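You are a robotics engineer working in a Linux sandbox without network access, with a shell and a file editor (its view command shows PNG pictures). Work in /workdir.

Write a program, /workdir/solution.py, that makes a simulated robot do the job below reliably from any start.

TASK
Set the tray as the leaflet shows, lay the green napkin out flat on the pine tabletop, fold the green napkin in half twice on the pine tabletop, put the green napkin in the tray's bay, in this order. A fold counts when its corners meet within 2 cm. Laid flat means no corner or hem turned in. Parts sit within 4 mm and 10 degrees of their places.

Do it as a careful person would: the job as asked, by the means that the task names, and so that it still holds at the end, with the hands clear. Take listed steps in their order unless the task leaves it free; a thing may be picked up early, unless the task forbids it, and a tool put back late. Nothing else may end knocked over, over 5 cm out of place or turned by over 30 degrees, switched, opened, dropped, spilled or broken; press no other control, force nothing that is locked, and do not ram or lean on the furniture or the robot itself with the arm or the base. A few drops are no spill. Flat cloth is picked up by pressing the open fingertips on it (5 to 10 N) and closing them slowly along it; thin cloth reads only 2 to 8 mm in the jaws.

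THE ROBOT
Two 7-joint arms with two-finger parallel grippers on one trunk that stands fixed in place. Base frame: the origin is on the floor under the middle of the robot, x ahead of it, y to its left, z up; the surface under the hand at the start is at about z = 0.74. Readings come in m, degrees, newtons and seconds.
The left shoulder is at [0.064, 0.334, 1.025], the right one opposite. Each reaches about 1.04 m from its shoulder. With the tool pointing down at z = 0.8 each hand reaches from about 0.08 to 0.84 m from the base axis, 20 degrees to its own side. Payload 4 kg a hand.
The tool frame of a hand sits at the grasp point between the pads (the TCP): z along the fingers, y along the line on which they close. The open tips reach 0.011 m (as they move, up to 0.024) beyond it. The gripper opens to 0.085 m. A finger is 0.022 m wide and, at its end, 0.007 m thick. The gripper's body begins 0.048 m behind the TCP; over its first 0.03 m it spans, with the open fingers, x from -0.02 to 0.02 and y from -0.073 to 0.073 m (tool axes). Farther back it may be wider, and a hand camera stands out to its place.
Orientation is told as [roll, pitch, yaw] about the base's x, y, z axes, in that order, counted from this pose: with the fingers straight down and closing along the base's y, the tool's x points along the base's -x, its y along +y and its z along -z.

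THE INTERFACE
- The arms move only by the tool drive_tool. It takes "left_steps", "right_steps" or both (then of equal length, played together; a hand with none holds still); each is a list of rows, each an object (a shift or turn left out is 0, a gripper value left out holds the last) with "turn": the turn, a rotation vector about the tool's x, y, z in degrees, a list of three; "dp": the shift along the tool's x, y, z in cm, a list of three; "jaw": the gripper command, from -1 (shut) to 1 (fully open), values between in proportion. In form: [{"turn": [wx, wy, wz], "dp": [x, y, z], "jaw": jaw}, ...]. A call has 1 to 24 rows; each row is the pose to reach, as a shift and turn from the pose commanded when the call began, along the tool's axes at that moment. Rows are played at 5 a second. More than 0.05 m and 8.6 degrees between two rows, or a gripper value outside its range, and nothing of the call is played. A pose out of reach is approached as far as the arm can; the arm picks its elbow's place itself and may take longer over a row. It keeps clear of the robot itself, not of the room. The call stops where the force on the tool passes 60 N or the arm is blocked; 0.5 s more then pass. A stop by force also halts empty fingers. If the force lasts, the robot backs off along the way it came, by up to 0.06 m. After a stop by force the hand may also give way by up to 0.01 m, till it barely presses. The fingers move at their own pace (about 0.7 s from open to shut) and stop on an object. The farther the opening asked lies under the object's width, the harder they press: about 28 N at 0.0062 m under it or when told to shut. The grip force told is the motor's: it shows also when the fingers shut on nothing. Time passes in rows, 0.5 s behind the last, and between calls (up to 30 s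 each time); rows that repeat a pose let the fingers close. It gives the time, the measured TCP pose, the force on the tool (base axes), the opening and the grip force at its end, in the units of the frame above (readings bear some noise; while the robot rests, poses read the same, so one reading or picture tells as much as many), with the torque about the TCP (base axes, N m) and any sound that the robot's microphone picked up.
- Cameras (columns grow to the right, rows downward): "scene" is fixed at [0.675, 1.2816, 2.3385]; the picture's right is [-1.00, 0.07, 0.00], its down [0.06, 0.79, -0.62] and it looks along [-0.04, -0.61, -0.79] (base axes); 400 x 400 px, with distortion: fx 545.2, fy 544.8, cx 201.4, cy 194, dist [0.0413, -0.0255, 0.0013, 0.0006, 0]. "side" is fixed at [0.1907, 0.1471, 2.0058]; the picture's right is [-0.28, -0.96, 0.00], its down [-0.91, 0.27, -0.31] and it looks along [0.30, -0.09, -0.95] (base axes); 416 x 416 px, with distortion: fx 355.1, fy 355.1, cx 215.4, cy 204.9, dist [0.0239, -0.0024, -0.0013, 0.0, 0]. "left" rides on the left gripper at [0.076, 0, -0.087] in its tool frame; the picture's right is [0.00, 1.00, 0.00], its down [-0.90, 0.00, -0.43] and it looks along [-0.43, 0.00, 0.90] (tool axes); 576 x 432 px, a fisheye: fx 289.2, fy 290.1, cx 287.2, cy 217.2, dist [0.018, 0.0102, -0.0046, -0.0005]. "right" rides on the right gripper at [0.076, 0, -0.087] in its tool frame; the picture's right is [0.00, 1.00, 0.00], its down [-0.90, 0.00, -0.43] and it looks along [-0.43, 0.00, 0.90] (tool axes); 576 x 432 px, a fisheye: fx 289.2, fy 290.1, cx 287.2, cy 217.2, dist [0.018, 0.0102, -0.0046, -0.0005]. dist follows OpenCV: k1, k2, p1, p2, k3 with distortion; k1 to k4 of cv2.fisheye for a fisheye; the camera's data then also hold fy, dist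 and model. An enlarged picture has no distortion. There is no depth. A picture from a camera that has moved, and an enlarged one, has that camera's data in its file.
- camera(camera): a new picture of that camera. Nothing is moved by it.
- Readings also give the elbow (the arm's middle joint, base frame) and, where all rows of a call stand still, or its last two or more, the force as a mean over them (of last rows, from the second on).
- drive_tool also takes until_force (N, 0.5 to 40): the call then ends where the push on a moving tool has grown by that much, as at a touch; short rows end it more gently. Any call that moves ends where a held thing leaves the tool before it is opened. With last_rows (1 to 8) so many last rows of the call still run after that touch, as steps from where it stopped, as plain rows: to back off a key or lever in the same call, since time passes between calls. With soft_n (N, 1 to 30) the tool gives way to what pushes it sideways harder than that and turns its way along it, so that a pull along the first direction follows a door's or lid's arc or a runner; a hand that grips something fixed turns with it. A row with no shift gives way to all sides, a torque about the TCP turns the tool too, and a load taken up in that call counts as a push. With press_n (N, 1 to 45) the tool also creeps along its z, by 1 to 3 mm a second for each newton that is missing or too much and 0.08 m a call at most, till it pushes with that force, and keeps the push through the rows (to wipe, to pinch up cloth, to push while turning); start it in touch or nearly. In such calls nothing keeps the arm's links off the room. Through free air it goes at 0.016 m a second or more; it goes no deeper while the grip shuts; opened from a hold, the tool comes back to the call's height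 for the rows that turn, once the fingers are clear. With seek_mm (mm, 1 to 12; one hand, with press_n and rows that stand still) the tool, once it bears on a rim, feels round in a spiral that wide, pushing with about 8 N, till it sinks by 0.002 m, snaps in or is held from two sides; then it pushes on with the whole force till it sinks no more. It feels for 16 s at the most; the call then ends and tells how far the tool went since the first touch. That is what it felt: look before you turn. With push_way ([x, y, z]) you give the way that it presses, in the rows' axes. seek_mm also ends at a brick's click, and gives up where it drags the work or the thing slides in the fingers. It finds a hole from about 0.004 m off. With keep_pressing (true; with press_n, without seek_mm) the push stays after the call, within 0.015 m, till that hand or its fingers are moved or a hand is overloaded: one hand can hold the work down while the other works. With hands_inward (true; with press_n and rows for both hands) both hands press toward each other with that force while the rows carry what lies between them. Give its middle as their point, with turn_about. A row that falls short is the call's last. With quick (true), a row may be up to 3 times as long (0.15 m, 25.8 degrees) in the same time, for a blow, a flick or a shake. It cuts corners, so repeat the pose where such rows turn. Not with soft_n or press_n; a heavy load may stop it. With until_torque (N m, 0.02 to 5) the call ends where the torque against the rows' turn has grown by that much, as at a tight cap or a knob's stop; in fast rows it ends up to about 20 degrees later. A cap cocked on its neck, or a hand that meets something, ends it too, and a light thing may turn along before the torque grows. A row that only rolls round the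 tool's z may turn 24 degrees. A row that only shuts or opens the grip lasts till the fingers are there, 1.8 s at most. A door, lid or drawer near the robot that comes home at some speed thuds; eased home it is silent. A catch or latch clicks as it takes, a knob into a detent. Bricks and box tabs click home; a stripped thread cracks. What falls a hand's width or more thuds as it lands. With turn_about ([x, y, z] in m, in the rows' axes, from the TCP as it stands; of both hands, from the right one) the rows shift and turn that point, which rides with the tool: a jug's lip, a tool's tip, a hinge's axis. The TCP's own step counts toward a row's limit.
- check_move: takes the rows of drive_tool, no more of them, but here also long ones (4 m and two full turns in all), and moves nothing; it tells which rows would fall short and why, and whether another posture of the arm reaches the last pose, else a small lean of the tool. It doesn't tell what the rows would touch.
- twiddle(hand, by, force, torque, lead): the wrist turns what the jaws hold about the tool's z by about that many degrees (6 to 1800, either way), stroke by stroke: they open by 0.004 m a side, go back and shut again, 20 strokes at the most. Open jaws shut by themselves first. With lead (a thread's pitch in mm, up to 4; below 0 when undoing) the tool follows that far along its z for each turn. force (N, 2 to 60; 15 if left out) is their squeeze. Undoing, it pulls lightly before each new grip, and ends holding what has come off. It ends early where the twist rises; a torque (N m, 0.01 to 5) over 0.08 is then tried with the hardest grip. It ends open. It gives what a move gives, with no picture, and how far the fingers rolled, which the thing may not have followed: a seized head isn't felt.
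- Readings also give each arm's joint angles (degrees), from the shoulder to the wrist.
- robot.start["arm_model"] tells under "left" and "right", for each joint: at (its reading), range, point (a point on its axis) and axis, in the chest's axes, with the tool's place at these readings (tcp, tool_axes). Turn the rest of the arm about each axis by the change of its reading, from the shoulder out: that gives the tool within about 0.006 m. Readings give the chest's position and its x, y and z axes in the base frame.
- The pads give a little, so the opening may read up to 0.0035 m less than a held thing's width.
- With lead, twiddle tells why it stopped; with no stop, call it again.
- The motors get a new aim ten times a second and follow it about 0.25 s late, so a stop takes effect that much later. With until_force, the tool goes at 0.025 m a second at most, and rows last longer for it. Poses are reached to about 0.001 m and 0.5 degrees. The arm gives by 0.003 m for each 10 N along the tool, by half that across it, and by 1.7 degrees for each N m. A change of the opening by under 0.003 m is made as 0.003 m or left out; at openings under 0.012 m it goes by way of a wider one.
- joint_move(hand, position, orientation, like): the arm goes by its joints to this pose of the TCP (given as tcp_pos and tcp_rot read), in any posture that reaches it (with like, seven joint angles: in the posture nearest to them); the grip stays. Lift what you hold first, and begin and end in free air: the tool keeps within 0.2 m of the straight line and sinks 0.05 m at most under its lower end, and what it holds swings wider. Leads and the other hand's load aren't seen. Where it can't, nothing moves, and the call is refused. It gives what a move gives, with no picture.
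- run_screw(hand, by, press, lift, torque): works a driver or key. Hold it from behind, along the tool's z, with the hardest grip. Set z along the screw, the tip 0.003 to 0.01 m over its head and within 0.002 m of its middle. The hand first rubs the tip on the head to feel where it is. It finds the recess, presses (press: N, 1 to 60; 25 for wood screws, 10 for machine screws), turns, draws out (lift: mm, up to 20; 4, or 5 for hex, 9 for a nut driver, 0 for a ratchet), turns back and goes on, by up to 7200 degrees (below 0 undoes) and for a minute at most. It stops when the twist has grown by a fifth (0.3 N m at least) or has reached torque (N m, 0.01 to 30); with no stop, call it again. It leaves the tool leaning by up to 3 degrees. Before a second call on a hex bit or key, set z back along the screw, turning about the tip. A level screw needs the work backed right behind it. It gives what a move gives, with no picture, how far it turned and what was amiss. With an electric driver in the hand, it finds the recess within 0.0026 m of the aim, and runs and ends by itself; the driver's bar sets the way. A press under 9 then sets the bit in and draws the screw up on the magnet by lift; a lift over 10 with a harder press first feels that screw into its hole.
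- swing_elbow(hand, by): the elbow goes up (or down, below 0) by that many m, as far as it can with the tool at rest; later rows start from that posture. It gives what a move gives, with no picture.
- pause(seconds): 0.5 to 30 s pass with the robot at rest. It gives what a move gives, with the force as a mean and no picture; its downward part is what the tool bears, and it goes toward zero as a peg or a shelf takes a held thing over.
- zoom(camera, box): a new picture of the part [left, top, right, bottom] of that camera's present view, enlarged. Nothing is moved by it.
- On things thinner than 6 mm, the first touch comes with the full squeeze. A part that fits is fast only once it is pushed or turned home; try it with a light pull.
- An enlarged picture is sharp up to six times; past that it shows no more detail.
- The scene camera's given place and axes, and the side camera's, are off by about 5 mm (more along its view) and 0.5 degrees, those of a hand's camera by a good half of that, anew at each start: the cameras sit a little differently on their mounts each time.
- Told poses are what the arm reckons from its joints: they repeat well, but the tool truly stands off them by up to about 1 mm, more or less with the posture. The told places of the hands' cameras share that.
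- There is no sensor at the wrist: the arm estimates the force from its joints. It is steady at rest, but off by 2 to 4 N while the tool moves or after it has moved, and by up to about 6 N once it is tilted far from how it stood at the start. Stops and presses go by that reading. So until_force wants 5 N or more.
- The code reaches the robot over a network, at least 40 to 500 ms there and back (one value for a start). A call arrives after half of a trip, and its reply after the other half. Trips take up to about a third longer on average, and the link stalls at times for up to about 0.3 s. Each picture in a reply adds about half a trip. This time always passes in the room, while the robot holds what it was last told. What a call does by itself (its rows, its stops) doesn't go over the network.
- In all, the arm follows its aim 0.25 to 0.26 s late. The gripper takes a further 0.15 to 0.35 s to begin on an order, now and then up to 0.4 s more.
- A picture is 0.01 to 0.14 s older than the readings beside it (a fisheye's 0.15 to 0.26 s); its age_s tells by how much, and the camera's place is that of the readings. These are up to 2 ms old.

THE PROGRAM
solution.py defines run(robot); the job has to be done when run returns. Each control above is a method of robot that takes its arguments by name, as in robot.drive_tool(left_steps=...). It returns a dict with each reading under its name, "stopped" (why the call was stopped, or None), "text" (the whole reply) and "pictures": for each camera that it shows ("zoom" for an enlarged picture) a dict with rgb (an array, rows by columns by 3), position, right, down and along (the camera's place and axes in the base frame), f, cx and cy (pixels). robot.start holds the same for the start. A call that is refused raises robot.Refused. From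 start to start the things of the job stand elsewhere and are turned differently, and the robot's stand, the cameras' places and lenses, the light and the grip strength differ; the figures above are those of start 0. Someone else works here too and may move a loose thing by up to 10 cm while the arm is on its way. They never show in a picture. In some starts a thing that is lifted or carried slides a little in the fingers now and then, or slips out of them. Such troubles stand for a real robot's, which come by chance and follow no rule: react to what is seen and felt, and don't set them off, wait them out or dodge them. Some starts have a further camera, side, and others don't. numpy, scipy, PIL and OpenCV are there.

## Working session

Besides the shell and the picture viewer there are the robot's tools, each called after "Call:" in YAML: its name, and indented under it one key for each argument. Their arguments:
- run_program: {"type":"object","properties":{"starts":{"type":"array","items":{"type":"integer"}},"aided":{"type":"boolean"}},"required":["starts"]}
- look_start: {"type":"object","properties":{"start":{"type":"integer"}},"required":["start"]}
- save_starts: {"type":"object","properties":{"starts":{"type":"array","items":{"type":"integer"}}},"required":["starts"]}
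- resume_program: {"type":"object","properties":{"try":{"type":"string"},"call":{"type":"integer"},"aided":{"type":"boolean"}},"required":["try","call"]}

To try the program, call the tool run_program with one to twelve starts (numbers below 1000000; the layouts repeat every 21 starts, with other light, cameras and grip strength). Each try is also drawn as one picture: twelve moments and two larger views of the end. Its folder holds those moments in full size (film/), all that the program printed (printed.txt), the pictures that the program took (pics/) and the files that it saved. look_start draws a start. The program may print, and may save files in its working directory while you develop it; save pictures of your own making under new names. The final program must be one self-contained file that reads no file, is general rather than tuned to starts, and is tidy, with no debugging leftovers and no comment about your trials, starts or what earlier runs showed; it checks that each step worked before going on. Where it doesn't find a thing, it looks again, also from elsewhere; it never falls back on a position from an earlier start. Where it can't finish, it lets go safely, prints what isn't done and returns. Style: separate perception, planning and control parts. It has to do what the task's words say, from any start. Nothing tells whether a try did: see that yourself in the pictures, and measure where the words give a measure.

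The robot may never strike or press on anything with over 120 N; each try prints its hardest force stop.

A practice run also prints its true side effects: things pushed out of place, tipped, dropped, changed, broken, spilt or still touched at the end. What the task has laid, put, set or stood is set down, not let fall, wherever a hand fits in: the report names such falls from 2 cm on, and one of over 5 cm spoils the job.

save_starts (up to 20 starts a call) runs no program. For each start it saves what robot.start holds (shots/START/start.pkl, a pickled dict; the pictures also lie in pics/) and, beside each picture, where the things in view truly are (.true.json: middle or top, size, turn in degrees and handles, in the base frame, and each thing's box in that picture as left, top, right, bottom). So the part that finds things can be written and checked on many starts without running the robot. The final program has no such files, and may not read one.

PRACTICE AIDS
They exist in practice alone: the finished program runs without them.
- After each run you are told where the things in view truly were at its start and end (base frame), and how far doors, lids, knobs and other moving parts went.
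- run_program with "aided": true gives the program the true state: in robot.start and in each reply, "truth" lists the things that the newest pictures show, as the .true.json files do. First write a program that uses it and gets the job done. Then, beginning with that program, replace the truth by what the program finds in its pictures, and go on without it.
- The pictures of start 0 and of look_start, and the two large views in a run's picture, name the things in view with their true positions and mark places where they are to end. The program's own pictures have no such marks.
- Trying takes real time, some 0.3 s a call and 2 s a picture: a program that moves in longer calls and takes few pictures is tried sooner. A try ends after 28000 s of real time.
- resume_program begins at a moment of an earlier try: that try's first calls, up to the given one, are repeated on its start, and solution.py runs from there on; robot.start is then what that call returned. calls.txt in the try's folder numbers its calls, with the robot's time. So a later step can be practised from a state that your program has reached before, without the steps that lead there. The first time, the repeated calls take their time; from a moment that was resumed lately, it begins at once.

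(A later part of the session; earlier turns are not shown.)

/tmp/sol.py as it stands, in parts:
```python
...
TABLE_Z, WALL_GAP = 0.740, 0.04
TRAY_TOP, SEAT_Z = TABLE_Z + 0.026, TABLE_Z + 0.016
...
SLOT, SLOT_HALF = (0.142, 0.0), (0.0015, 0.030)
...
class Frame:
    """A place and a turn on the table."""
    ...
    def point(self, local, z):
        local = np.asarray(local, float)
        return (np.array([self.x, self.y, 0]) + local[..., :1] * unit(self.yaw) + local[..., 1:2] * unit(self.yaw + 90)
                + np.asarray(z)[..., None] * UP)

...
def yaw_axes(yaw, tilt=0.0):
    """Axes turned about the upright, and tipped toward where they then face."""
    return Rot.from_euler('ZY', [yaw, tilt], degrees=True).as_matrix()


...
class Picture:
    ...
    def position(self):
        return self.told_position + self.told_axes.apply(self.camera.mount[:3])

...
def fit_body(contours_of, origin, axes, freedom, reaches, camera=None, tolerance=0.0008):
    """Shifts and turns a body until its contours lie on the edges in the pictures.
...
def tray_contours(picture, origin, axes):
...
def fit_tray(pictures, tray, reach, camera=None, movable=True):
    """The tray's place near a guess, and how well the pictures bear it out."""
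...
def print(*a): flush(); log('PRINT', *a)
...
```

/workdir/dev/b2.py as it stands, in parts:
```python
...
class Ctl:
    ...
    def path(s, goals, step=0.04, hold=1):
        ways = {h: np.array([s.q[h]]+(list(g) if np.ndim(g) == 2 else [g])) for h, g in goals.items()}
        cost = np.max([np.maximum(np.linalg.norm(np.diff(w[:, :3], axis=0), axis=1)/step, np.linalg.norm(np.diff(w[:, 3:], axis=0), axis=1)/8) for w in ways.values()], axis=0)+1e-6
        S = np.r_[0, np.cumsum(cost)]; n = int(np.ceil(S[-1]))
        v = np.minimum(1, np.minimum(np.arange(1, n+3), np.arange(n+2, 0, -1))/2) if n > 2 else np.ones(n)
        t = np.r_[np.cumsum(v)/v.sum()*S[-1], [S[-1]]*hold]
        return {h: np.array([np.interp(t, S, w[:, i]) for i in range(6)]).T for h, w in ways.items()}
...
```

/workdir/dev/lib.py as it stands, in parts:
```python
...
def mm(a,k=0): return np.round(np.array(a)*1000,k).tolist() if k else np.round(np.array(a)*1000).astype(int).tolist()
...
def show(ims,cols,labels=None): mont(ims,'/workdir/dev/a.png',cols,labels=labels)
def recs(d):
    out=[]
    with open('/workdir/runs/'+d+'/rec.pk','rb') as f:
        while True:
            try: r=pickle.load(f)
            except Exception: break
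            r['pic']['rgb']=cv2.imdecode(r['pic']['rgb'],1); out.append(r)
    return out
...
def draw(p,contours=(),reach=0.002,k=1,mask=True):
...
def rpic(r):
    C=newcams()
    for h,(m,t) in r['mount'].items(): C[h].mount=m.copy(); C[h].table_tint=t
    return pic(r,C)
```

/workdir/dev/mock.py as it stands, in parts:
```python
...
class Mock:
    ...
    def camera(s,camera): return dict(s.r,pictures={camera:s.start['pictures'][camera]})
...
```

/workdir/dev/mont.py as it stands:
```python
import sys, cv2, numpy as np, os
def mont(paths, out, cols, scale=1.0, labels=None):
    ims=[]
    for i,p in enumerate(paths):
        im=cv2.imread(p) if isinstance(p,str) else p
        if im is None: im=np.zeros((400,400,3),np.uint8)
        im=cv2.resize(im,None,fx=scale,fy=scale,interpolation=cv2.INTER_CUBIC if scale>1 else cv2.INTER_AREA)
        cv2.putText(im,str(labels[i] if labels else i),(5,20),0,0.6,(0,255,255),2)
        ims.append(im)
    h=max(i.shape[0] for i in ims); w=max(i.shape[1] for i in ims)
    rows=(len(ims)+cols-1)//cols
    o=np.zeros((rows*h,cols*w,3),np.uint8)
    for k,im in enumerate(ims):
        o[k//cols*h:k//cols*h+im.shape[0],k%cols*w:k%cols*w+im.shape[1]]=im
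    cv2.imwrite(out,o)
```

```bash
cd /workdir; cat src/p2_tray.py src/r2_bench.py
```

```text
def tray_contours(picture, origin, axes):
    height = TRAY_TOP - TABLE_Z
    rims = [ring(radius, height) + [x, y, 0] for x, y, radius in WELLS]
    rims += [box(SLOT_HALF, [height]) + [*SLOT, 0], box(BAY_HALF, [height]) + [*BAY_CENTRE, 0]]
    outline = silhouette(picture, picture.tint[..., 0] / 0.12, origin + box(TRAY_HALF, [0, height]) @ axes.T, 0.004)
    shade = picture.shade / 0.2
    return [outline] + [contour_round(picture, shade, origin + rim @ axes.T, 0.003, False) for rim in rims]


def fit_tray(pictures, tray, reach, camera=None, movable=True):
    """The tray's place near a guess, and how well the pictures bear it out."""
    origin, axes, support = fit_body(
        lambda *place: [contour for picture in pictures for contour in tray_contours(picture, *place)],
        tray.point((0, 0), TABLE_Z), yaw_axes(tray.yaw), np.array([0.02, 0.02, 0, 0, 0, 5]) * movable,
        np.r_[np.geomspace(reach, 0.002, 5), 0.0015, 0.0015], camera)
    return Frame(*origin[:2], bearing(axes[:, 0])), support


def calibrate(pictures, tray, movable=True):
    """Corrects the seat of the camera that took the pictures, so that all of them show the tray in one place.
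    Returns that place, and how well the last picture bears it out."""
    camera, wells = pictures[0].camera, (0.115, 0)
    seen = [fit_tray([picture], tray, 0.02)[0].point(wells, 0) - tray.point(wells, 0) for picture in pictures]
    slopes = np.vstack([np.c_[np.eye(2) * movable, -picture.axes[:2]] for picture in pictures] + [np.diag([0.01, 0.01, 0.3, 0.3, 0.3])])
    shift = np.linalg.lstsq(slopes, np.r_[np.array(seen)[:, :2].ravel(), np.zeros(5)], rcond=None)[0]
    camera.mount[:3] += shift[2:]
    tray = fit_tray(pictures, replace(tray, x=tray.x + shift[0], y=tray.y + shift[1]), 0.008, camera, movable)[0]
    return tray, fit_tray(pictures[-1:], tray, 0.002, movable=False)[1]


def find_tray(picture):
    """The tray anywhere in a picture, or None."""
    cell, best, most = 0.004, None, 0.4
    inner = np.round(2 * TRAY_HALF / cell).astype(int)
    walnut = np.clip(picture.tinged(WALNUT_TINT), 0, 1)
    for yaw in np.r_[-40:41:4]:
        cells = Frame(*picture.position[:2], yaw).point(grid((-0.5, 0.5), (-0.6, 0.6), cell), TRAY_TOP)
        votes = (2 * picture.sample(walnut, cells) - 1) * picture.sees(cells)
        inside, around = (ndimage.uniform_filter(votes, size, mode='constant') * size.prod() for size in (inner, inner + 8))
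        score = (2 * inside - around) / inner.prod()
        if score.max() > most:
            best, most = Frame(*cells[argmax(score)][:2], yaw), score.max()
    return best and fit_tray([picture], best, 0.015)[0]


def find_leaflet(picture, tray):
    """The near right corner of the leaflet's stand behind the tray, or None."""
    cells = tray.point(grid((0.185, 0.42), (-0.30, 0.30), 0.002), TABLE_Z)
    paper = ndimage.binary_opening((picture.sample(picture.tinged(PAPER_TINT), cells) > 0.4) & picture.sees(cells), np.ones((4, 4)))
    patches, count = ndimage.label(paper)
    sizes = np.bincount(patches.ravel())[1:]
    if not count or sizes.max() < 1500:
        return None
    corner = np.percentile(tray.local(cells[patches == sizes.argmax() + 1]), 0.3, axis=0) - 0.002
    return Frame(*tray.point(corner, 0)[:2], tray.yaw)


def table_edge(pictures, origin, outward, half):
    """How far the tabletop reaches from a point on it toward a bearing; or None. That is to the first line at which
    the pine ends in all pictures that show it, for lines on the floor show in different places."""
    cell = 0.001
    cells = Frame(*origin[:2], outward).point(grid((0, 0.55), (-half, half), cell)[:, ::4], TABLE_Z)
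    shares, views, sharpness = [], 0, 0
    for picture in pictures:
        colours = np.dstack([picture.sample(picture.tint, cells), picture.sample(picture.shade, cells) / 3])
        change = norm(ndimage.gaussian_filter(colours, (2, 3, 0), order=(1, 0, 0))) * 5
        pine = ndimage.uniform_filter1d(np.float32(norm(colours[..., :2]) < 0.12), 9, axis=0)
        seen = ndimage.minimum_filter1d(picture.sees(cells), 25, axis=0)
        ends = ndimage.maximum_filter1d((change > 0.03) * np.roll(pine, 7, axis=0), 5, axis=0)
        in_view = seen.mean(1) > 0.3
        shares.append(np.where(in_view, (ends * seen).sum(1) / (seen.sum(1) + 1), 1))
        views, sharpness = views + in_view, sharpness + (np.minimum(change, 0.5) * seen).sum(1)
    share = np.min(shares, axis=0) * (views > 1)
    if share.max() <= 0.56:
        return None
    first = np.argmax(share > max(0.56, 0.72 * share.max()))
    return (first + np.argmax(sharpness[first:first + 14])) * cell


class Bench:
    """Takes the cameras to where they see things, and keeps what they have shown of the table."""

    def __init__(self, arms):
        self.arms = arms
        self.tray = self.leaflet = self.card_block = self.near_edge = self.right_edge = None
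        self.loose, self.filled, self.stray = [], [], None

    def solids(self, but=None):
        """Everything that the hands have to keep clear of."""
        solids = tray_solids(self.tray)
        solids += [solid_of(part) for part in self.loose + [place.part(self.tray) for place in self.filled] if part is not but]
        if self.card_block:
            solids.append(Solid(self.card_block, CARD_BLOCK_HALF, 0, CARD_BLOCK_TOP))
        if self.leaflet:
            solids.append(leaflet_solid(self.leaflet))
        if self.right_edge is not None:
            solids.append(wall_beyond(self.right_edge))
        return solids

    def travel(self, hand, q, gap):
        """Moves an empty hand round what stands in its way."""
        for goal in route(hand, self.arms.pose(hand), q, hand_points(gap), self.solids()):
            for stage in np.linspace(self.arms.pose(hand), goal, self.stages(hand, goal) + 1)[1:]:
                self.mind_elbow(hand)
                self.arms.move({hand: stage}, gap, hold=1)

    def stages(self, hand, goal):
        """In how many stages a hand goes to a goal. The elbow swings aside as the hand turns, so near the wall they are short."""
        roll = abs(posture(hand, goal)[0] - posture(hand, self.arms.pose(hand))[0])[6]
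        return 1 + int(0.003 * roll / max(0.06, self.elbow_room(elbow_of(hand, goal))))

    def elbow_room(self, elbow):
        return np.inf if self.right_edge is None else elbow[1] - ELBOW_ROOM - self.right_edge + WALL_GAP

    def mind_elbow(self, hand):
        self.arms.raise_elbow(hand, 0.02 if self.elbow_room(self.arms.reading[hand + '_elbow']) < 0.075 else 0.07)

    def view(self, hand, points, height, heading=0):
        outline, solids = hand_points(FULL_GAP), self.solids()
        for rise, turn in product((0, 0.05, 0.12), (0, -45, 45)):
            q = view_pose(hand, points, height + rise, heading + turn, lambda q: clearance(hand, q, outline, solids))
            if q is not None:
                return self.travel(hand, q, FULL_GAP)
        raise Trouble(f'the {hand} hand cannot get a view of {np.mean(points, axis=0).round(2)}')

    def park(self, hand):
        self.travel(hand, REST[hand], FULL_GAP)

    def get_bearings(self):
        """Finds the tray, the leaflet and the table's edges, and corrects the seats of both cameras on the tray."""
        for hand in HANDS:
            self.arms.reseat(hand, REST[hand])
        pictures = [self.locate_tray()]
        beside = self.tray.point((0, -TRAY_HALF[1] - 0.14), TABLE_Z)
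        for offset in ((-0.08, 0), (0.18, 0), (0.10, -0.05), (-0.15, -0.05)):
            self.view('right', square(beside + np.r_[offset, 0], 0.14), 0.39)
            pictures.append(self.arms.look('right'))
            self.leaflet = find_leaflet(pictures[-1], self.tray) if offset[0] > 0 else self.leaflet
            edges = self._edges(pictures, beside)
            if self.leaflet and edges:
                break
        else:
            raise Trouble("the leaflet or the table's edges were not found")
        self.near_edge, self.right_edge = edges
        self.correct_camera('right', pictures, [(0.19, 0), (0.28, -70)])
        self.near_edge, self.right_edge = self._edges(pictures, beside) or edges
        self.view('left', square(self.tray.point((0, 0.15), TABLE_Z), 0.2), 0.40)
        self.correct_camera('left', [self.arms.look('left')], [(0.18, -20)])

    def correct_camera(self, hand, pictures, views):
        """Adds close pictures of the tray, from some heights and headings, to those at hand and calibrates on them all."""
        points = self.tray.point((0.115, 0), TRAY_TOP) + box((0.075, 0.125), [0])
        for rise in (0, 0.03, 0.06):
            close = []
            for height, heading in views:
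                self.view(hand, points, height + rise, heading)
                close.append(self.arms.zoom(hand, points))
            tray, support = calibrate(pictures + close, self.tray, movable=hand == 'right')
            if support > 0.4:
                self.tray = tray
                return self.park(hand)
        raise Trouble(f"the {hand} camera's pictures of the tray do not agree")

    def locate_tray(self):
        """Looks over the table from above until the tray shows; returns that picture."""
        for x, y in ((0.45, -0.25), (0.55, -0.10), (0.35, -0.10), (0.50, -0.40)):
            self.arms.move({'right': pose([x, y, 1.15], 0, (-15, 0))}, hold=1)
            picture = self.arms.look('right')
            tray = find_tray(picture)
            if tray:
                self.tray = tray
                return picture
        raise Trouble('the tray was not found')

    def check_tray(self, picture):
        """Takes the tray's place anew from a close picture; tells whether it showed where it was thought to be."""
        tray, support = fit_tray([picture], self.tray, 0.006)
        if support > 0.25:
            self.tray = tray
        return support > 0.25

    def inspect(self, centre, half, height, heading=0):
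        """Looks at a level square; notes and returns the parts that stand there. A kind that has strayed is also looked
        for in the tray and on its side."""
        points = square(centre, half + 0.02, 0.06)
        self.view('right', points, height, heading)
        picture = self.arms.zoom('right', points)
        found = [part for part in spot_all(picture, centre, half)
                 if self._possible(part) and floor_at(self.tray.local(part.foot), part.kind) == TABLE_Z]
        if self.stray:
            seated = [place.part(self.tray) for place in self.filled if (place.kind, self.stray) != (CUP, CANDLE)]
            for spot in (spot_in_tray, spot_toppled):
                for part in spot(picture, self.stray, centre, half, self.tray):
                    if apart(part, seated + found) and self._possible(part):
                        found.append(part)
        self.loose = found + [part for part in self.loose if apart(part, found)]
        self.card_block = next((Frame(*part.foot[:2], part.yaw) for part in found if abs(part.foot[2] - CARD_FOOT) < 0.001), self.card_block)
        return found

    def missing(self):
        """The kinds of those parts that are neither set nor known to stand anywhere."""
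        return set(Counter(place.kind for place in LEAFLET_STEPS[len(self.filled):]) - Counter(part.kind for part in self.loose))

    def search(self):
        """Inspects the table square by square, beginning beside the tray, until no part is missing. Further rounds
        look from other places and closer."""
        for xs, ys, height, heading in (((0.12, 0.30, 0.48), (0.17, 0.41), 0.37, 0),
                                        ((0.09, 0.21, 0.39, 0.53), (0.11, 0.29, 0.47, 0.65), 0.32, 0),
                                        ((0.09, 0.24, 0.39, 0.54), (0.09, 0.24, 0.39), 0.24, -45)):
            for y, x in product(ys, xs):
                if not self.missing():
                    return
                with suppress(Trouble):
                    self.inspect(np.array([self.near_edge + x, self.right_edge + y, TABLE_Z]), height * 0.38, height, heading)

    def _possible(self, part):
        """Whether a find can be a part, rather than a print on the leaflet or something beyond the table."""
        return leaflet_solid(self.leaflet).beside(part.middle) > 0.005 and (part.middle[:2] > (self.near_edge, self.right_edge)).all()

    @staticmethod
    def _edges(pictures, origin):
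        near, right = table_edge(pictures, origin, 180, 0.13), table_edge(pictures, origin, -90, 0.2)
        return near and right and (origin[0] - near, origin[1] - right)
```

```bash
cd /workdir; cat src/p1_camera.py; sed -n 1,130p src/p3_parts.py; cat dev/lib.py
```

```text
# ======================================================================================================
# Perception
# ======================================================================================================
# Things are told from the table by their tint, the logarithms of red over green and of green over blue,
# which neither the wood's grain nor shadows change much. Tints are counted from the table's own.

@dataclass
class Camera:
    """What has been learnt of a hand camera: its seat's error (shift, turn) and the table's tint in it."""
    mount: np.ndarray
    table_tint: np.ndarray = None


class Picture:
    """One picture of a hand camera, placed by the hand's own reading."""

    def __init__(self, data, camera, tcp, gap):
        self.camera = camera
        self.height, self.width = data['rgb'].shape[:2]
        self.focal = np.array([data['f'], data.get('fy', data['f'])])
        self.centre = np.array([data['cx'], data['cy']])
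        self.lens = np.array(data['dist']) if data.get('model') == 'fisheye' else None
        self.told_axes = Rot.from_matrix(np.c_[data['right'], data['down'], data['along']])
        self.told_position = tcp + self.told_axes.apply(CAMERA_SEAT @ CAMERA_AXES)
        self.clear = self._clear_of_hand(gap)
        logs = np.log(cv2.GaussianBlur(np.asarray(data['rgb'], np.float32), (0, 0), 0.8) + 6)
        red = logs[..., 0]
        self.glare = np.clip((red - max(red.max() - 0.12, np.median(red) + 0.12)) / 0.08, 0, 1)
        self.headroom = red.max() - red
        self.shade = logs.mean(-1)
        self.tint = logs[..., :2] - logs[..., 1:]
        if camera.table_tint is None:
            camera.table_tint = self._table_tint()
        self.tint -= camera.table_tint

    @property
    def position(self):
        return self.told_position + self.told_axes.apply(self.camera.mount[:3])

    @property
    def axes(self):
        return (self.told_axes * Rot.from_rotvec(self.camera.mount[3:])).as_matrix()

    def project(self, points):
        local = (np.asarray(points, float) - self.position) @ self.axes
        flat, depth = local[..., :2], local[..., 2:]
        if self.lens is None:
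            return np.clip(flat / np.maximum(depth, 1e-4), -9, 9) * self.focal + self.centre
        radius = norm(flat)[..., None] + 1e-12
        angle = np.minimum(np.arctan2(radius, depth), 1.5)
        return flat / radius * angle * np.polyval(np.r_[self.lens[3::-1], 1], angle ** 2) * self.focal + self.centre

    def sample(self, image, points, border=cv2.BORDER_REPLICATE):
        """Values of an image of this picture's size at points in space."""
        pixels = self.project(points).astype(np.float32)
        grid = pixels.reshape(-1, pixels.shape[-2], 2)
        values = cv2.remap(image, grid[..., 0], grid[..., 1], cv2.INTER_LINEAR, borderMode=border)
        return values.reshape(pixels.shape[:-1] + image.shape[2:])

    def sees(self, points):
        return self.sample(self.clear, points, cv2.BORDER_CONSTANT) > 0.99

    def tinged(self, tint):
        """How far each pixel lies from the table's tint (0) toward another (1)."""
        return self.tint @ np.float32(tint / np.dot(tint, tint))

    def likeness(self, tint):
        """From 0 to 1, how much each pixel looks like a tint."""
        return np.clip(self.tinged(tint) - abs(self.tinged([-tint[1], tint[0]])), 0, 1)

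    def _clear_of_hand(self, gap):
        clear = np.ones((self.height, self.width), np.float32)
        if self.lens is not None:
            rows, columns = np.indices(clear.shape)
            clear[np.hypot(columns - self.centre[0], rows - self.centre[1]) > 1.07 * self.focal[0]] = 0
        for piece in hand_pieces(gap):
            pixels = self.project(self.told_position + self.told_axes.apply((piece - CAMERA_SEAT) @ CAMERA_AXES))
            cv2.fillConvexPoly(clear, cv2.convexHull(pixels.astype(np.int32)), 0)
        return clear

    def _table_tint(self):
        below = Frame(*self.position[:2], 0).point(grid((-0.25, 0.25), (-0.35, 0.35), 0.004), TABLE_Z)
        tints, shades = (self.sample(image, below)[self.sees(below)] for image in (self.tint, self.shade))
        tints, tint = tints[shades > np.percentile(shades, 40)], PINE_TINT
        for spread in (0.14, 0.09, 0.06, 0.04, 0.03):
            tint = np.median(np.vstack([tints[norm(tints - tint) < spread], tint]), axis=0)
        return tint


@dataclass(frozen=True, eq=False)
class Contour:
    """Points on an edge, with the way across it in which an image falls by about 1."""
    picture: Picture
    image: np.ndarray
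    points: np.ndarray
    across: np.ndarray

    def trace(self, reach):
        """How far across the edge truly lies at each point, how much the image falls there, and whether it is in view."""
        pixel = np.median(norm(self.points - self.picture.position)) / self.picture.focal[0]
        blur = max(reach / 7, pixel)
        steps = np.linspace(-1, 1, 49) * (reach + 2 * blur)
        along = np.cross(self.across, direction(self.points - self.picture.position))
        lines = self.points[:, None] + self.across[:, None] * steps[:, None]
        profile = sum(self.picture.sample(self.image, lines + side * blur * along[:, None]) for side in (-1.5, 0, 1.5)) / 3
        sigma = blur / (steps[1] - steps[0])
        fall = -3 * sigma * ndimage.gaussian_filter1d(profile, sigma, order=1, mode='nearest')
        peaks = (fall[:, 1:-1] >= fall[:, :-2]) & (fall[:, 1:-1] > fall[:, 2:])
        best = 1 + np.argmax(peaks * fall[:, 1:-1] * np.exp(-(steps[1:-1] / reach) ** 2), axis=1)
        before, peak, after = (fall[np.arange(len(best)), best + k] for k in (-1, 0, 1))
        fine = np.clip((after - before) / np.maximum(2 * (2 * peak - before - after), 1e-9), -1, 1)
        offset = steps[best] + fine * (steps[1] - steps[0])
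        seen = self.picture.sees(self.points[:, None] + self.across[:, None] * np.r_[-3, 3][:, None] * pixel).all(1)
        return offset, np.where(abs(offset) < reach, peak, 0), seen


def contour_round(picture, image, corners, spacing, falls_outward=True):
    """The contour along a convex polygon in space."""
    sides = np.roll(corners, -1, axis=0) - corners
    normals = np.cross(sides, direction(corners + sides / 2 - picture.position))
    ends = np.cumsum(norm(normals))
    stations = np.arange(spacing / 2, ends[-1], spacing)
    side = np.searchsorted(ends, stations)
    points = corners[side] + sides[side] * (1 - (ends[side] - stations) / norm(normals[side]))[:, None]
    across = direction(normals[side])
    outward = np.sum(across * (points - corners.mean(0))) > 0
    return Contour(picture, image, points, across if outward == falls_outward else -across)


def silhouette(picture, image, points, spacing):
    """The contour round a convex body."""
    local = (points - picture.position) @ picture.axes
    hull = cv2.convexHull(np.float32(local[:, :2] / np.maximum(local[:, 2:], 0.01)), returnPoints=False)
    return contour_round(picture, image, points[hull[:, 0]], spacing)


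def fit_body(contours_of, origin, axes, freedom, reaches, camera=None, tolerance=0.0008):
    """Shifts and turns a body until its contours lie on the edges in the pictures.

    freedom tells how far it may be off along and about its own axes. With a camera, that camera's seat is
    corrected too. Returns the body's place and the share of its contours that found an edge.
    """
    freedom = np.r_[freedom[:3], np.radians(freedom[3:]), [0.0015] * 3, [0.002] * 3] * np.repeat([1, camera is not None], 6)
    free = freedom > 0
    drift = np.r_[np.zeros(6), camera.mount if camera else np.zeros(6)]
    support = 0.0
    for reach in reaches:
        rows, traces = [], []
        for contour in contours_of(origin, axes):
            picture, points, across = contour.picture, contour.points, contour.across
            traces.append(contour.trace(reach))
            rows.append(np.c_[across @ axes, np.cross(points - origin, across) @ axes, -across @ picture.axes,
                              np.cross(across, points - picture.position) @ picture.axes])
        offsets, falls, seen = (np.concatenate(column) for column in zip(*traces))
        if seen.sum() < 12:
            return origin, axes, 0.0
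        slopes, offsets, falls = np.vstack(rows)[seen][:, free], offsets[seen], falls[seen]
        step = np.zeros(12)
        for scale in np.geomspace(reach, max(reach / 5, 0.0003), 6):
            weights = np.clip(falls * 2, 0, 1) / (1 + ((offsets - slopes @ step[free]) / scale) ** 2) ** 2 / 0.001 ** 2
            step[free] = np.linalg.solve(slopes.T * weights @ slopes + np.diag(freedom[free] ** -2),
                                         slopes.T * weights @ offsets - drift[free] / freedom[free] ** 2)
        drift += step
        origin, axes = origin + axes @ step[:3], axes @ Rot.from_rotvec(step[3:6]).as_matrix()
        if camera:
            camera.mount = drift[6:].copy()
        support = np.mean((falls > 0.25) & (abs(offsets - slopes @ step[free]) < tolerance))
    return origin, axes, support


def shape_of(kind):
    if kind is CARD:
        return box((0.0013, CARD.radius + 0.0007), [0, CARD.height + 0.0007])
    return np.vstack([ring(radius, z) for radius, z in kind.profile])


def part_contours(picture, part, hidden):
    """The edges of a part's tint, leaving out what lies under a height over its foot."""
    image = np.clip(picture.tinged(part.kind.tint), -0.7, 1.3)
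    if part.kind in (CUP, SALT, PEPPER):
        image += (1.3 - image) * picture.glare
    outline = silhouette(picture, image, part.points(shape_of(part.kind)), 0.0012)
    shown = (outline.points - part.foot) @ part.axes[:, 2] > hidden - 0.0005
    return [replace(outline, points=outline.points[shown], across=outline.across[shown])]


def fit_part(picture, part, freedom, reach, hidden=0.0):
    """A part's place near a guess; freedom is as for fit_body."""
    origin, axes, support = fit_body(
        lambda *place: part_contours(picture, Part(part.kind, *place), hidden), part.foot, part.axes, np.array(freedom),
        np.r_[np.geomspace(reach, 0.002, 4), 0.0015], tolerance=0.0012)
    return Part(part.kind, origin, axes, support)


def fit_standing(picture, part, reach):
    """The same for a part on the table, where a candle's side takes the table's tint and the card's foot is in its block."""
    hidden = {CANDLE: 0.045, CARD: 0.010}.get(part.kind, 0.0)
    return fit_part(picture, part, [0.02, 0.02, 0, 0, 0, 15 * (part.kind is CARD)], reach, hidden)


def pumpkin_turn(picture, part, expected=None):
    """The yaw at which a pumpkin's grooves best match the notches in its outline and the creases on its top."""
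    bearings = np.arange(360.0)

    def round_about(image, radii, heights):
        return picture.sample(image, part.foot + np.array([unit(bearings) * r + z * UP for r, z in zip(radii, heights)])).mean(0)

    def ripple(wave):
        return direction(wave - ndimage.gaussian_filter1d(wave, 10, mode='wrap') + 1e-9)

    lit = np.clip((picture.shade - np.median(picture.sample(picture.shade, part.foot + ring(0.012, 0.032))) + 0.9) / 0.5, 0, 1)
    body = ripple(round_about(np.float32(np.clip(picture.tinged(part.kind.tint), 0, 1) * lit), np.linspace(0.016, 0.021, 11), [0.018] * 11))
    if part.kind is WHITE_PUMPKIN:
        body = (body + ripple(round_about(picture.shade, np.linspace(0.011, 0.0155, 10), np.linspace(0.0333, 0.0303, 10)))) / 2
    grooves = ripple(np.exp(-(wrap(bearings[:, None] - part.kind.grooves) / 5) ** 2).sum(1))
    match = np.array([-body @ np.roll(grooves, turn) for turn in range(360)])
    return wrap(np.argmax(match if expected is None else match + 0.06 * (abs(wrap(bearings - expected)) < 12)))


def shaker_brightness(picture, part):
    """How much brighter a shaker's filling is than the table round it."""
    around = unit(np.r_[0:360:6])
    shown = around[around @ direction(picture.position - part.foot) > -0.05]
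    filling = part.foot + np.array([shown * 0.0152 + z * UP for z in (0.040, 0.042, 0.044)])
    return np.median(picture.sample(picture.shade, filling)) - np.median(picture.sample(picture.shade, part.foot + around * 0.04))


def facing(picture, point):
    """Axes whose z points from a point to the camera."""
    return Rot.align_vectors([picture.position - point], [UP])[0].as_matrix()


def pumpkin_lie(picture, kind, middle):
    """The pumpkin with that middle as it stands or lies: its grooves run along the meridians of its axis."""
    cell, radius = 0.0004, 0.018
    flat = grid((-0.016, 0.016), (-0.016, 0.016), cell)
    view = facing(picture, middle)
    normals = np.dstack([flat / radius, np.sqrt(np.clip(1 - (norm(flat) / radius) ** 2, 0, 1))]) @ view.T
    shade, inside = picture.sample(picture.shade, middle + radius * normals), norm(flat) < 0.0145
    slopes = np.dstack(np.gradient(ndimage.gaussian_laplace(shade, 1.5)))[inside] @ view.T[:2]
    across = direction(np.cross(normals[inside], np.cross(slopes, normals[inside])) + 1e-12)
    choices = [yaw_axes(yaw, tilt) for tilt in np.r_[0:91:5] for yaw in np.r_[0:360:8]]
    poles = np.array(choices)[:, :, 2].T
    askew = (across @ poles) ** 2 / (1.001 - (normals[inside] @ poles) ** 2)
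    axes = choices[np.argmin(np.minimum(norm(slopes), np.percentile(norm(slopes), 80)) @ np.minimum(askew, 0.5))]
    return Part(kind, middle - axes[:, 2] * kind.height / 2, axes)


def top_signs(picture, part):
    """Over 1 where a part's top shows as supposed: a cup's deep red mouth, a shaker's cap, a wick or a stem."""
    kind = part.kind
    aside = direction(np.cross(part.axes[:, 2], part.middle - picture.position))

    def round_top(image, radius):
        return np.median(picture.sample(image, part.points(ring(radius, kind.height - 0.001))))

    def across_top(image, low, high, half):
        axis = part.points(np.linspace(kind.height + low, kind.height + high, 12)[:, None] * UP)
        return picture.sample(image, axis[:, None] + np.linspace(-half, half, 41)[:, None] * aside).mean(0)

    if kind is CUP:
        return (round_top(picture.tint[..., 0], 0.012) - round_top(picture.tint[..., 0], 0.021)) / 0.25
    if kind in (SALT, PEPPER):
        return across_top(picture.likeness(kind.tint), -0.010, -0.002, 0.013).mean() / 0.25
    if kind is CANDLE:
        colours = across_top(np.dstack([picture.tint, picture.shade]), 0.002, 0.006, 0.005)
        return np.sqrt(max(0, np.sum((colours[5:-5] - colours[10:]) * (colours[5:-5] - colours[:-10]), axis=1).max())) / 0.045
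    patch = part.points(kind.height * UP) + grid((-0.004, 0.0041), (-0.004, 0.0041), 0.0005) @ facing(picture, part.middle).T[:2]
    paler, least = (picture.shade, 0.6) if kind is WHITE_PUMPKIN else (picture.tint[..., 0], 0.18)
    return (round_top(paler, 0.011) - ndimage.gaussian_filter(picture.sample(paler, patch), 2).min()) / least


def stands(picture, part):
    """Whether what has the outline of an upright part is one. A pumpkin looks round however it lies, and an empty
    well can look like a shaker's cap."""
    if part.kind.grooves and pumpkin_lie(picture, part.kind, part.middle).toppled:
        return False
    return part.kind in (CUP, CANDLE, CARD) or top_signs(picture, part) > 1


def laid(part, yaw, tilt):
    """A part about the same middle, with its top toward a bearing."""
    axes = yaw_axes(yaw, tilt)
    return replace(part, foot=part.middle - axes[:, 2] * part.kind.height / 2, axes=axes)


def ways_to_lie(part):
    """How a toppled part may lie, the likeliest first. From above, a cup's ends and sides look much alike, and so do
    a pumpkin's ends."""
    turns = (180, 90, -90) if part.kind is CUP else (180,) if part.kind.grooves else ()
    return [part] + [laid(part, part.yaw + turn, max(part.tilt, 180 - part.tilt)) for turn in turns]


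def matches(picture, tint, centre, half, turns, template):
    """The points and turns at which a template fits patches of a tint within a level square, with their scores.
    The template scores by means over masks, which it makes from the offsets along and across its turn."""
    cell, reach = 0.002, 0.048
    cells = Frame(*centre[:2], 0).point(grid((-half - reach, half + reach), (-half - reach, half + reach), cell), centre[2])
import glob,json,pickle,sys,os
sys.path.insert(0,'/workdir/dev')
for _f in sorted(glob.glob('/workdir/src/[pq]*.py')): exec(compile(open(_f).read(),_f,'exec'))
from mont import mont
np.set_printoptions(precision=4, suppress=True, linewidth=200, legacy='1.25')
def loadpic(f):
    d=json.load(open(f[:-4]+'.json')); d['rgb']=cv2.imread(f)[:,:,::-1].copy(); return d
def mm(a,k=0): return np.round(np.array(a)*1000,k).tolist() if k else np.round(np.array(a)*1000).astype(int).tolist()
def bgr(im): return np.clip(im[...,::-1],0,255).astype(np.uint8).copy()
def show(ims,cols,labels=None): mont(ims,'/workdir/dev/a.png',cols,labels=labels)
def recs(d):
    out=[]
    with open('/workdir/runs/'+d+'/rec.pk','rb') as f:
        while True:
            try: r=pickle.load(f)
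            except Exception: break
            r['pic']['rgb']=cv2.imdecode(r['pic']['rgb'],1); out.append(r)
    return out
def rs(im,w): return cv2.resize(im,None,fx=w/im.shape[1],fy=w/im.shape[1],interpolation=cv2.INTER_AREA if w<im.shape[1] else cv2.INTER_CUBIC)
def pic(r,cams):
    p=Picture(r['pic'],cams[r['cam']],np.array(r['st'][r['cam']+'_tcp_pos']),r['st'][r['cam']+'_finger_gap']); p.rgb=r['pic']['rgb']; return p
def newcams(): return {h:Camera(np.zeros(6)) for h in HANDS}
def draw(p,contours=(),reach=0.002,k=1,mask=True):
    im=bgr(p.rgb)
    if mask: im[p.clear==0]=im[p.clear==0]*[1,1,0.6]+[40,0,0]
    im=cv2.resize(im,None,fx=k,fy=k,interpolation=cv2.INTER_CUBIC)
    for c in contours:
        o,f,s=c.trace(reach)
        for u,oo,ff,ss in zip(p.project(c.points),o,f,s):
            if ss: cv2.circle(im,tuple(np.round(((u+.5)*k-.5)*8).astype(int).tolist()),8,(0,255,0) if ff>.25 and abs(oo)<.0008 else (0,0,255),-1,cv2.LINE_AA,3)
    return im
def ttray(r):
    for o in r['truth']:
        if o['name']=="tray's bay": return Frame(o['top'][0]+.061,o['top'][1],0)
KINDS={k.name:k for k in (CUP,CANDLE,CARD,WHITE_PUMPKIN,ORANGE_PUMPKIN,SALT,PEPPER)}
ABB={k.name.split()[-2][:4]+k.name.split()[-1][:3]:k for k in KINDS.values()}
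def calib(R):
    C=newcams(); ps=[pic(r,C) for r in R[:6]]; g,sup=fit_tray(ps,ttray(R[0]),0.008,C['right']); ps=[pic(r,C) for r in R[:6]+[r for r in R if r['tag'].startswith('aim')][:1]]; g,sup=fit_tray(ps,g,0.003,C['right']); return C,g
def truth_part(r,kind,near=None):
    os_=[o for o in r['truth'] if o['name']==kind.name]
    if not os_: return None
    if near is None:
        d=r['pic']; A=np.c_[d['right'],d['down'],d['along']]
        def off(o): l=(np.array(o['centre'])-d['position'])@A; return norm(l[:2]/l[2]*d['f']+[d['cx']-288,d['cy']-288])+1000*l[2]
        o=min(os_,key=off)
    else: o=min(os_,key=lambda o:norm(np.array(o['centre'][:2])-near[:2]))
    return Part(kind,np.r_[o['centre'][:2],o['foot_top_z'][0]],yaw_axes(o['yaw']+90),o['tilt'])
STARTS=(0,2,5,8,11,12,13,16)
def pic2(r):
    m,t=r['mount'][r['cam']]; return pic(r,{r['cam']:Camera(m,t)})
def oldrecs(d):
    R=pickle.load(open(f'/workdir/runs/{d}/rec.pkl','rb')); C=newcams(); out=[]
    for tag,cam,pc,cor,st in sorted(R,key=lambda r:r[0][:4] not in ('flat','bay')):
        p=pic(dict(pic=pc,cam=cam,st=st),C); p.tag=tag; p.cam=cam; p.truth=cor; p.st=st; out.append(p)
    return out
def rpic(r):
    C=newcams()
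    for h,(m,t) in r['mount'].items(): C[h].mount=m.copy(); C[h].table_tint=t
    return pic(r,C)
```

```bash
cd /workdir/dev; cat > t85.py <<'E'
from lib import *
ims=[];lab=[]
for a in sys.argv[1:]:
    d,ks=a.split(':'); R=recs(d)
    for k in ks.split(','):
        r=R[int(k)]; p=rpic(r)
        t=[o for o in R[1]['truth']+r['truth'] if o['name']=='guest tray'][-1]
        T=Frame(*t['centre'][:2],t['yaw']+90)
        g,s=fit_tray([p],T,0.006)
        print(d,k,mm(g.point(SLOT,0)-T.point(SLOT,0),1),round(g.yaw,2),round(s,2), mm(r['mount']['right'][0],1))
        ims.append(draw(p,tray_contours(p,g.point((0,0),TABLE_Z),yaw_axes(g.yaw)),k=1.3,mask=False)); lab.append(a)
show(ims,2,lab)
E
python t85.py 050_start2257:29,30
```

```text
050_start2257 29 [-2.4, 1.0, 0.0] 0.23 0.33 [-0.1, 3.1, -3.7, 0.5, 3.5, -1.8]
050_start2257 30 [-2.1, -3.1, 0.0] -0.27 0.44 [-0.1, 3.1, -3.7, 0.5, 3.5, -1.8]
```

View /workdir/dev/a.png

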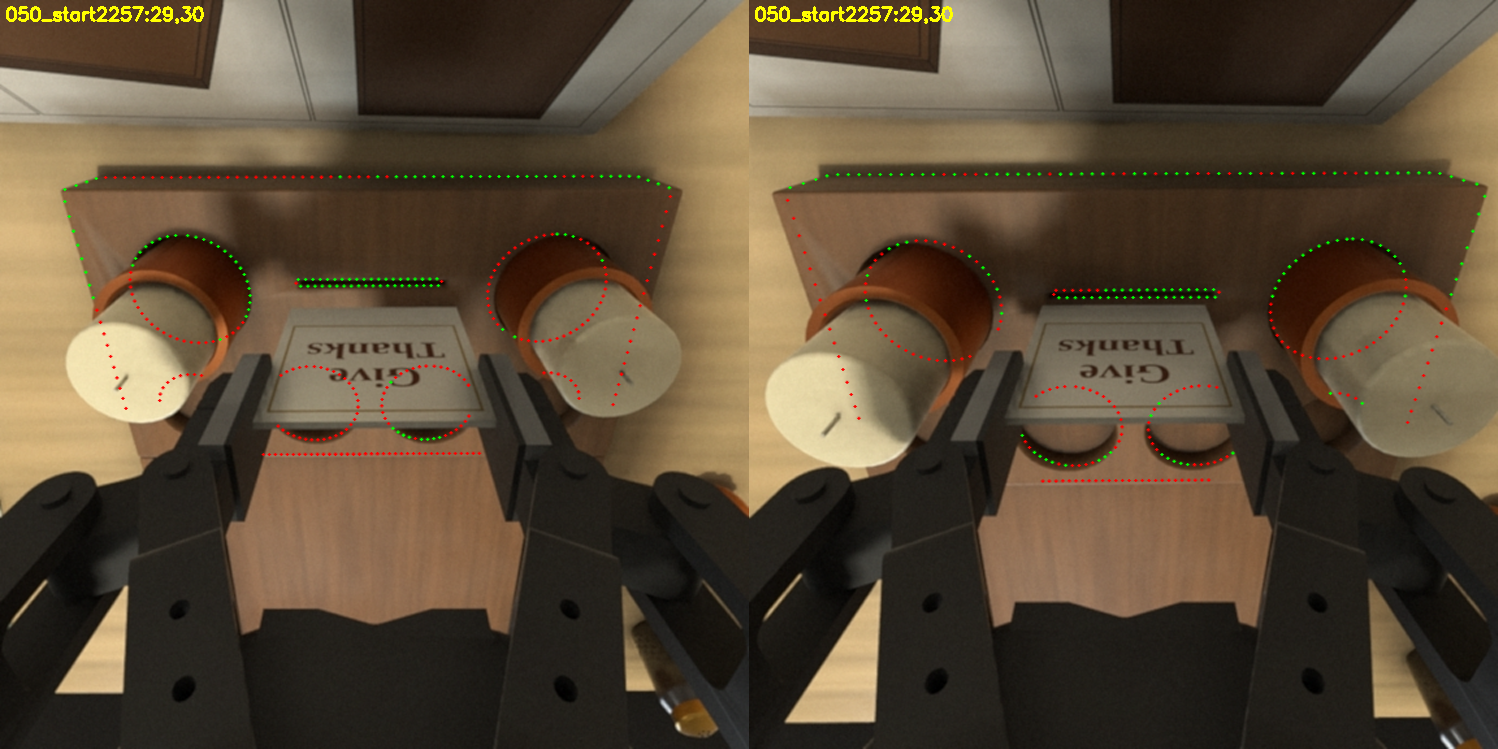

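```bash
cd /workdir/dev; cat > t86.py <<'E'
from lib import *
def fitz(p,T,fz,reach=0.006):
    o,a,s=fit_body(lambda *pl: tray_contours(p,*pl),T.point((0,0),TABLE_Z),yaw_axes(T.yaw),np.array([.02,.02,fz,0,0,5]),np.r_[np.geomspace(reach,0.002,5),.0015,.0015])
    return o,a,s
for n in sys.argv[1:]:
  for d in sorted(glob.glob('/workdir/runs/%s_*'%n)):
    d=os.path.basename(d); R=recs(d)
    ts=[o for r in R[:3] for o in r['truth'] if o['name']=='guest tray']
    if not ts: continue
    T=Frame(*ts[0]['centre'][:2],0); out=[]
    for r in R:
        if r['tag'].startswith('aim'):
            p=rpic(r); res=[]
            for z0 in (-.004,0,.004):
                o,a,s=fit_body(lambda *pl: tray_contours(p,*pl),T.point((0,0),TABLE_Z+z0),yaw_axes(T.yaw),np.array([.02,.02,.004,0,0,5]),np.r_[np.geomspace(.006,0.002,5),.0015,.0015])
                res.append((s,o[2]-TABLE_Z))
            s,z=max(res); out.append('%.1f%s'%(z*1000,'c' if 'than' in r['tag'] else ''))
    print(d[-4:],mm(R[-1]['mount']['right'][0]),' '.join(out),flush=True)
E
time python t86.py 050 049
```

```text
2228 [3, 2, -4, -1, 2, -1] 1.9 0.2 2.6 1.6 0.6c 2.5 3.5 2.3 2.5 1.4 1.8
2231 [5, 1, -5, -5, 8, -4] 0.6 -0.2 1.9 1.9 2.7c 2.3 1.9 2.4 1.5
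2238 [0, 1, -4, 1, 1, -1] 1.5 0.5 0.5 0.3 0.9c 1.0 1.0 0.3 -0.2
2242 [0, 1, -4, -6, -1, 0] 2.2 2.6 1.3 2.3 2.0c 2.2 2.7 0.9 2.1
2245 [-2, 0, -6, -2, -3, -2] -3.7 1.5 2.0
2247 [1, 2, -3, -1, 5, 0] 2.4 -0.6 1.0 1.0 1.2c 1.3c 1.2 1.8 0.6 0.9
2248 [-5, 0, -3, -3, -6, -1] -0.0 1.6 -0.4 0.9 2.9c 2.5 2.8 3.1 4.2 2.2
2250 [0, 3, -1, -5, 1, -2] 2.3 -0.1 2.4 0.8 1.7c 1.8 1.5 2.8 1.0
2251 [-1, 0, 1, -5, 2, 1] 1.6 1.3 1.9 1.0 1.3c 1.8 1.9 1.0 0.8
2255 [3, 1, -4, -2, 0, -8] 1.8 1.8 1.3 1.3 1.6 1.0c 1.2 1.2 0.1 0.8
2257 [0, 3, -4, 0, 4, -2] 0.5 0.2 2.6 3.6 1.9 3.3c 3.1c
2261 [3, -1, -3, 0, -2, 3] -2.3 1.5 2.6 2.0 1.4c 1.8 2.2 1.1 0.9
2228 [2, 0, -4, -2, 1, 1] 4.0 -1.3 -1.4
2231 [6, 0, -5, -6, 8, -4] 2.4 2.5 2.0 2.1 2.6c 1.9c 2.7 2.3 -1.8 1.9
2232 [-2, 0, 2, -1, -5, -1] 1.3 1.7 1.8 1.1 1.4c -1.8c 1.5 1.3 2.1 0.6
2233 [0, 4, 1, 1, -1, 3] -1.4 1.5 1.8 -0.8 1.0c 2.0 1.6 0.5 1.1
2235 [-2, -1, -6, -3, -2, -2] 1.1 1.5 1.6 0.9 1.1c -0.2 0.6 0.3 0.2
2237 [-1, 2, 4, -10, 2, 3] -0.6 2.0 2.4 2.3 1.7 -0.1c 2.0 2.3 1.0 1.4
2238 [0, 2, -4, 1, 2, -1] 1.9 1.2 1.4 0.6 1.1c 1.4 1.1 0.6 0.5
2239 [2, 1, -11, -3, 1, -1] 1.3 1.9 2.8 1.7 1.6c 2.0c 1.3 2.6 0.7 0.7 1.5
2242 [1, 1, -3, -4, 0, -1] 2.2 2.3 1.6 1.2 1.5 1.8c 1.9 2.0 0.7 1.7
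2243 [0, 2, -5, 0, 1, 1] 0.5 2.7 1.9 -0.6 2.2 2.0c 1.2 2.3 0.6 1.2
2245 [-2, 0, -6, -2, -3, -2] -0.7 2.2 2.1 2.3 1.8c 1.6 2.0 0.5 0.5
2246 [1, 2, -3, -5, 1, -3] -2.0 1.1 0.7 1.2 1.1c 1.2 1.1 -0.0 0.4
real	1m49.770s
user	1m48.923s
sys	0m0.717s
```

```bash
cd /workdir/dev; cat > t87.py <<'E'
from lib import *
from collections import defaultdict
A=defaultdict(list)
for n in sys.argv[1:]:
  for d in sorted(glob.glob('/workdir/runs/%s_*'%n)):
    d=os.path.basename(d); R=recs(d)
    ts=[o for r in R[:3] for o in r['truth'] if o['name']=='guest tray']
    if not ts: continue
    T=Frame(*ts[0]['centre'][:2],0); row=[]
    sel=[('cal%d'%i,r) for i,r in enumerate(R[:7]) if r['tag']=='cal' and r['cam']=='right' and i in (0,3,4)]
    sel+=[(r['tag'][:3]+r['tag'][-7:],r) for r in R if r['tag'] in ('aim thancar','set thancar','aim oranpum','set coppcup')]
    seen=set()
    for k,r in sel:
        if k in seen: continue
        seen.add(k)
        p=rpic(r); m=R[10]['mount']['right'][0].copy(); p.camera.mount=m; res=[]
        for z0 in (-.004,0,.004):
            o,a,s=fit_body(lambda *pl: tray_contours(p,*pl),T.point((0,0),TABLE_Z+z0),yaw_axes(T.yaw),np.array([.02,.02,.01,0,0,5]),np.r_[np.geomspace(.006,0.002,5),.0015,.0015])
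            res.append((s,o[2]-TABLE_Z,*(o+a@[.115,0,0]-T.point((.115,0),0))[:2]))
        s,z,x,y=max(res); A[k].append((p.position[2]-TRAY_TOP,z,x,y,s/1000,*m[:3],*(p.position-T.point((.115,0),0))[:2]))
for k,v in A.items(): print(k,len(v),mm(np.median(v,0),2),mm(np.std(v,0)[1:4],1))
E
time python t87.py 050 049
```

```text
cal0 24 [492.02, -0.23, -0.42, 1.09, 0.73, 0.32, 1.07, -3.76, -160.82, -178.4] [1.4, 0.8, 1.1]
cal3 24 [194.44, 1.1, -0.82, -0.42, 0.77, 0.32, 1.07, -3.76, 0.09, 0.58] [0.4, 0.6, 0.9]
cal4 24 [283.36, 0.4, -0.58, 0.66, 0.78, 0.32, 1.07, -3.76, -1.06, -0.77] [0.4, 0.6, 0.9]
setcoppcup 24 [193.62, 1.91, -1.35, -0.75, 0.69, 0.32, 1.07, -3.76, 20.92, 72.88] [0.6, 0.6, 0.8]
aimthancar 22 [183.68, 1.48, -1.05, -0.5, 0.58, 0.32, 1.14, -3.68, 84.56, -1.14] [0.8, 0.7, 1.0]
setthancar 22 [203.64, 2.09, -1.52, -0.59, 0.86, 0.32, 1.14, -3.68, 25.32, -0.89] [0.6, 0.5, 0.8]
aimoranpum 21 [150.22, 1.98, -0.57, -0.1, 0.55, 0.4, 1.11, -3.64, 23.26, -74.83] [0.7, 0.5, 0.8]
real	1m42.435s
user	1m41.648s
sys	0m0.664s
```

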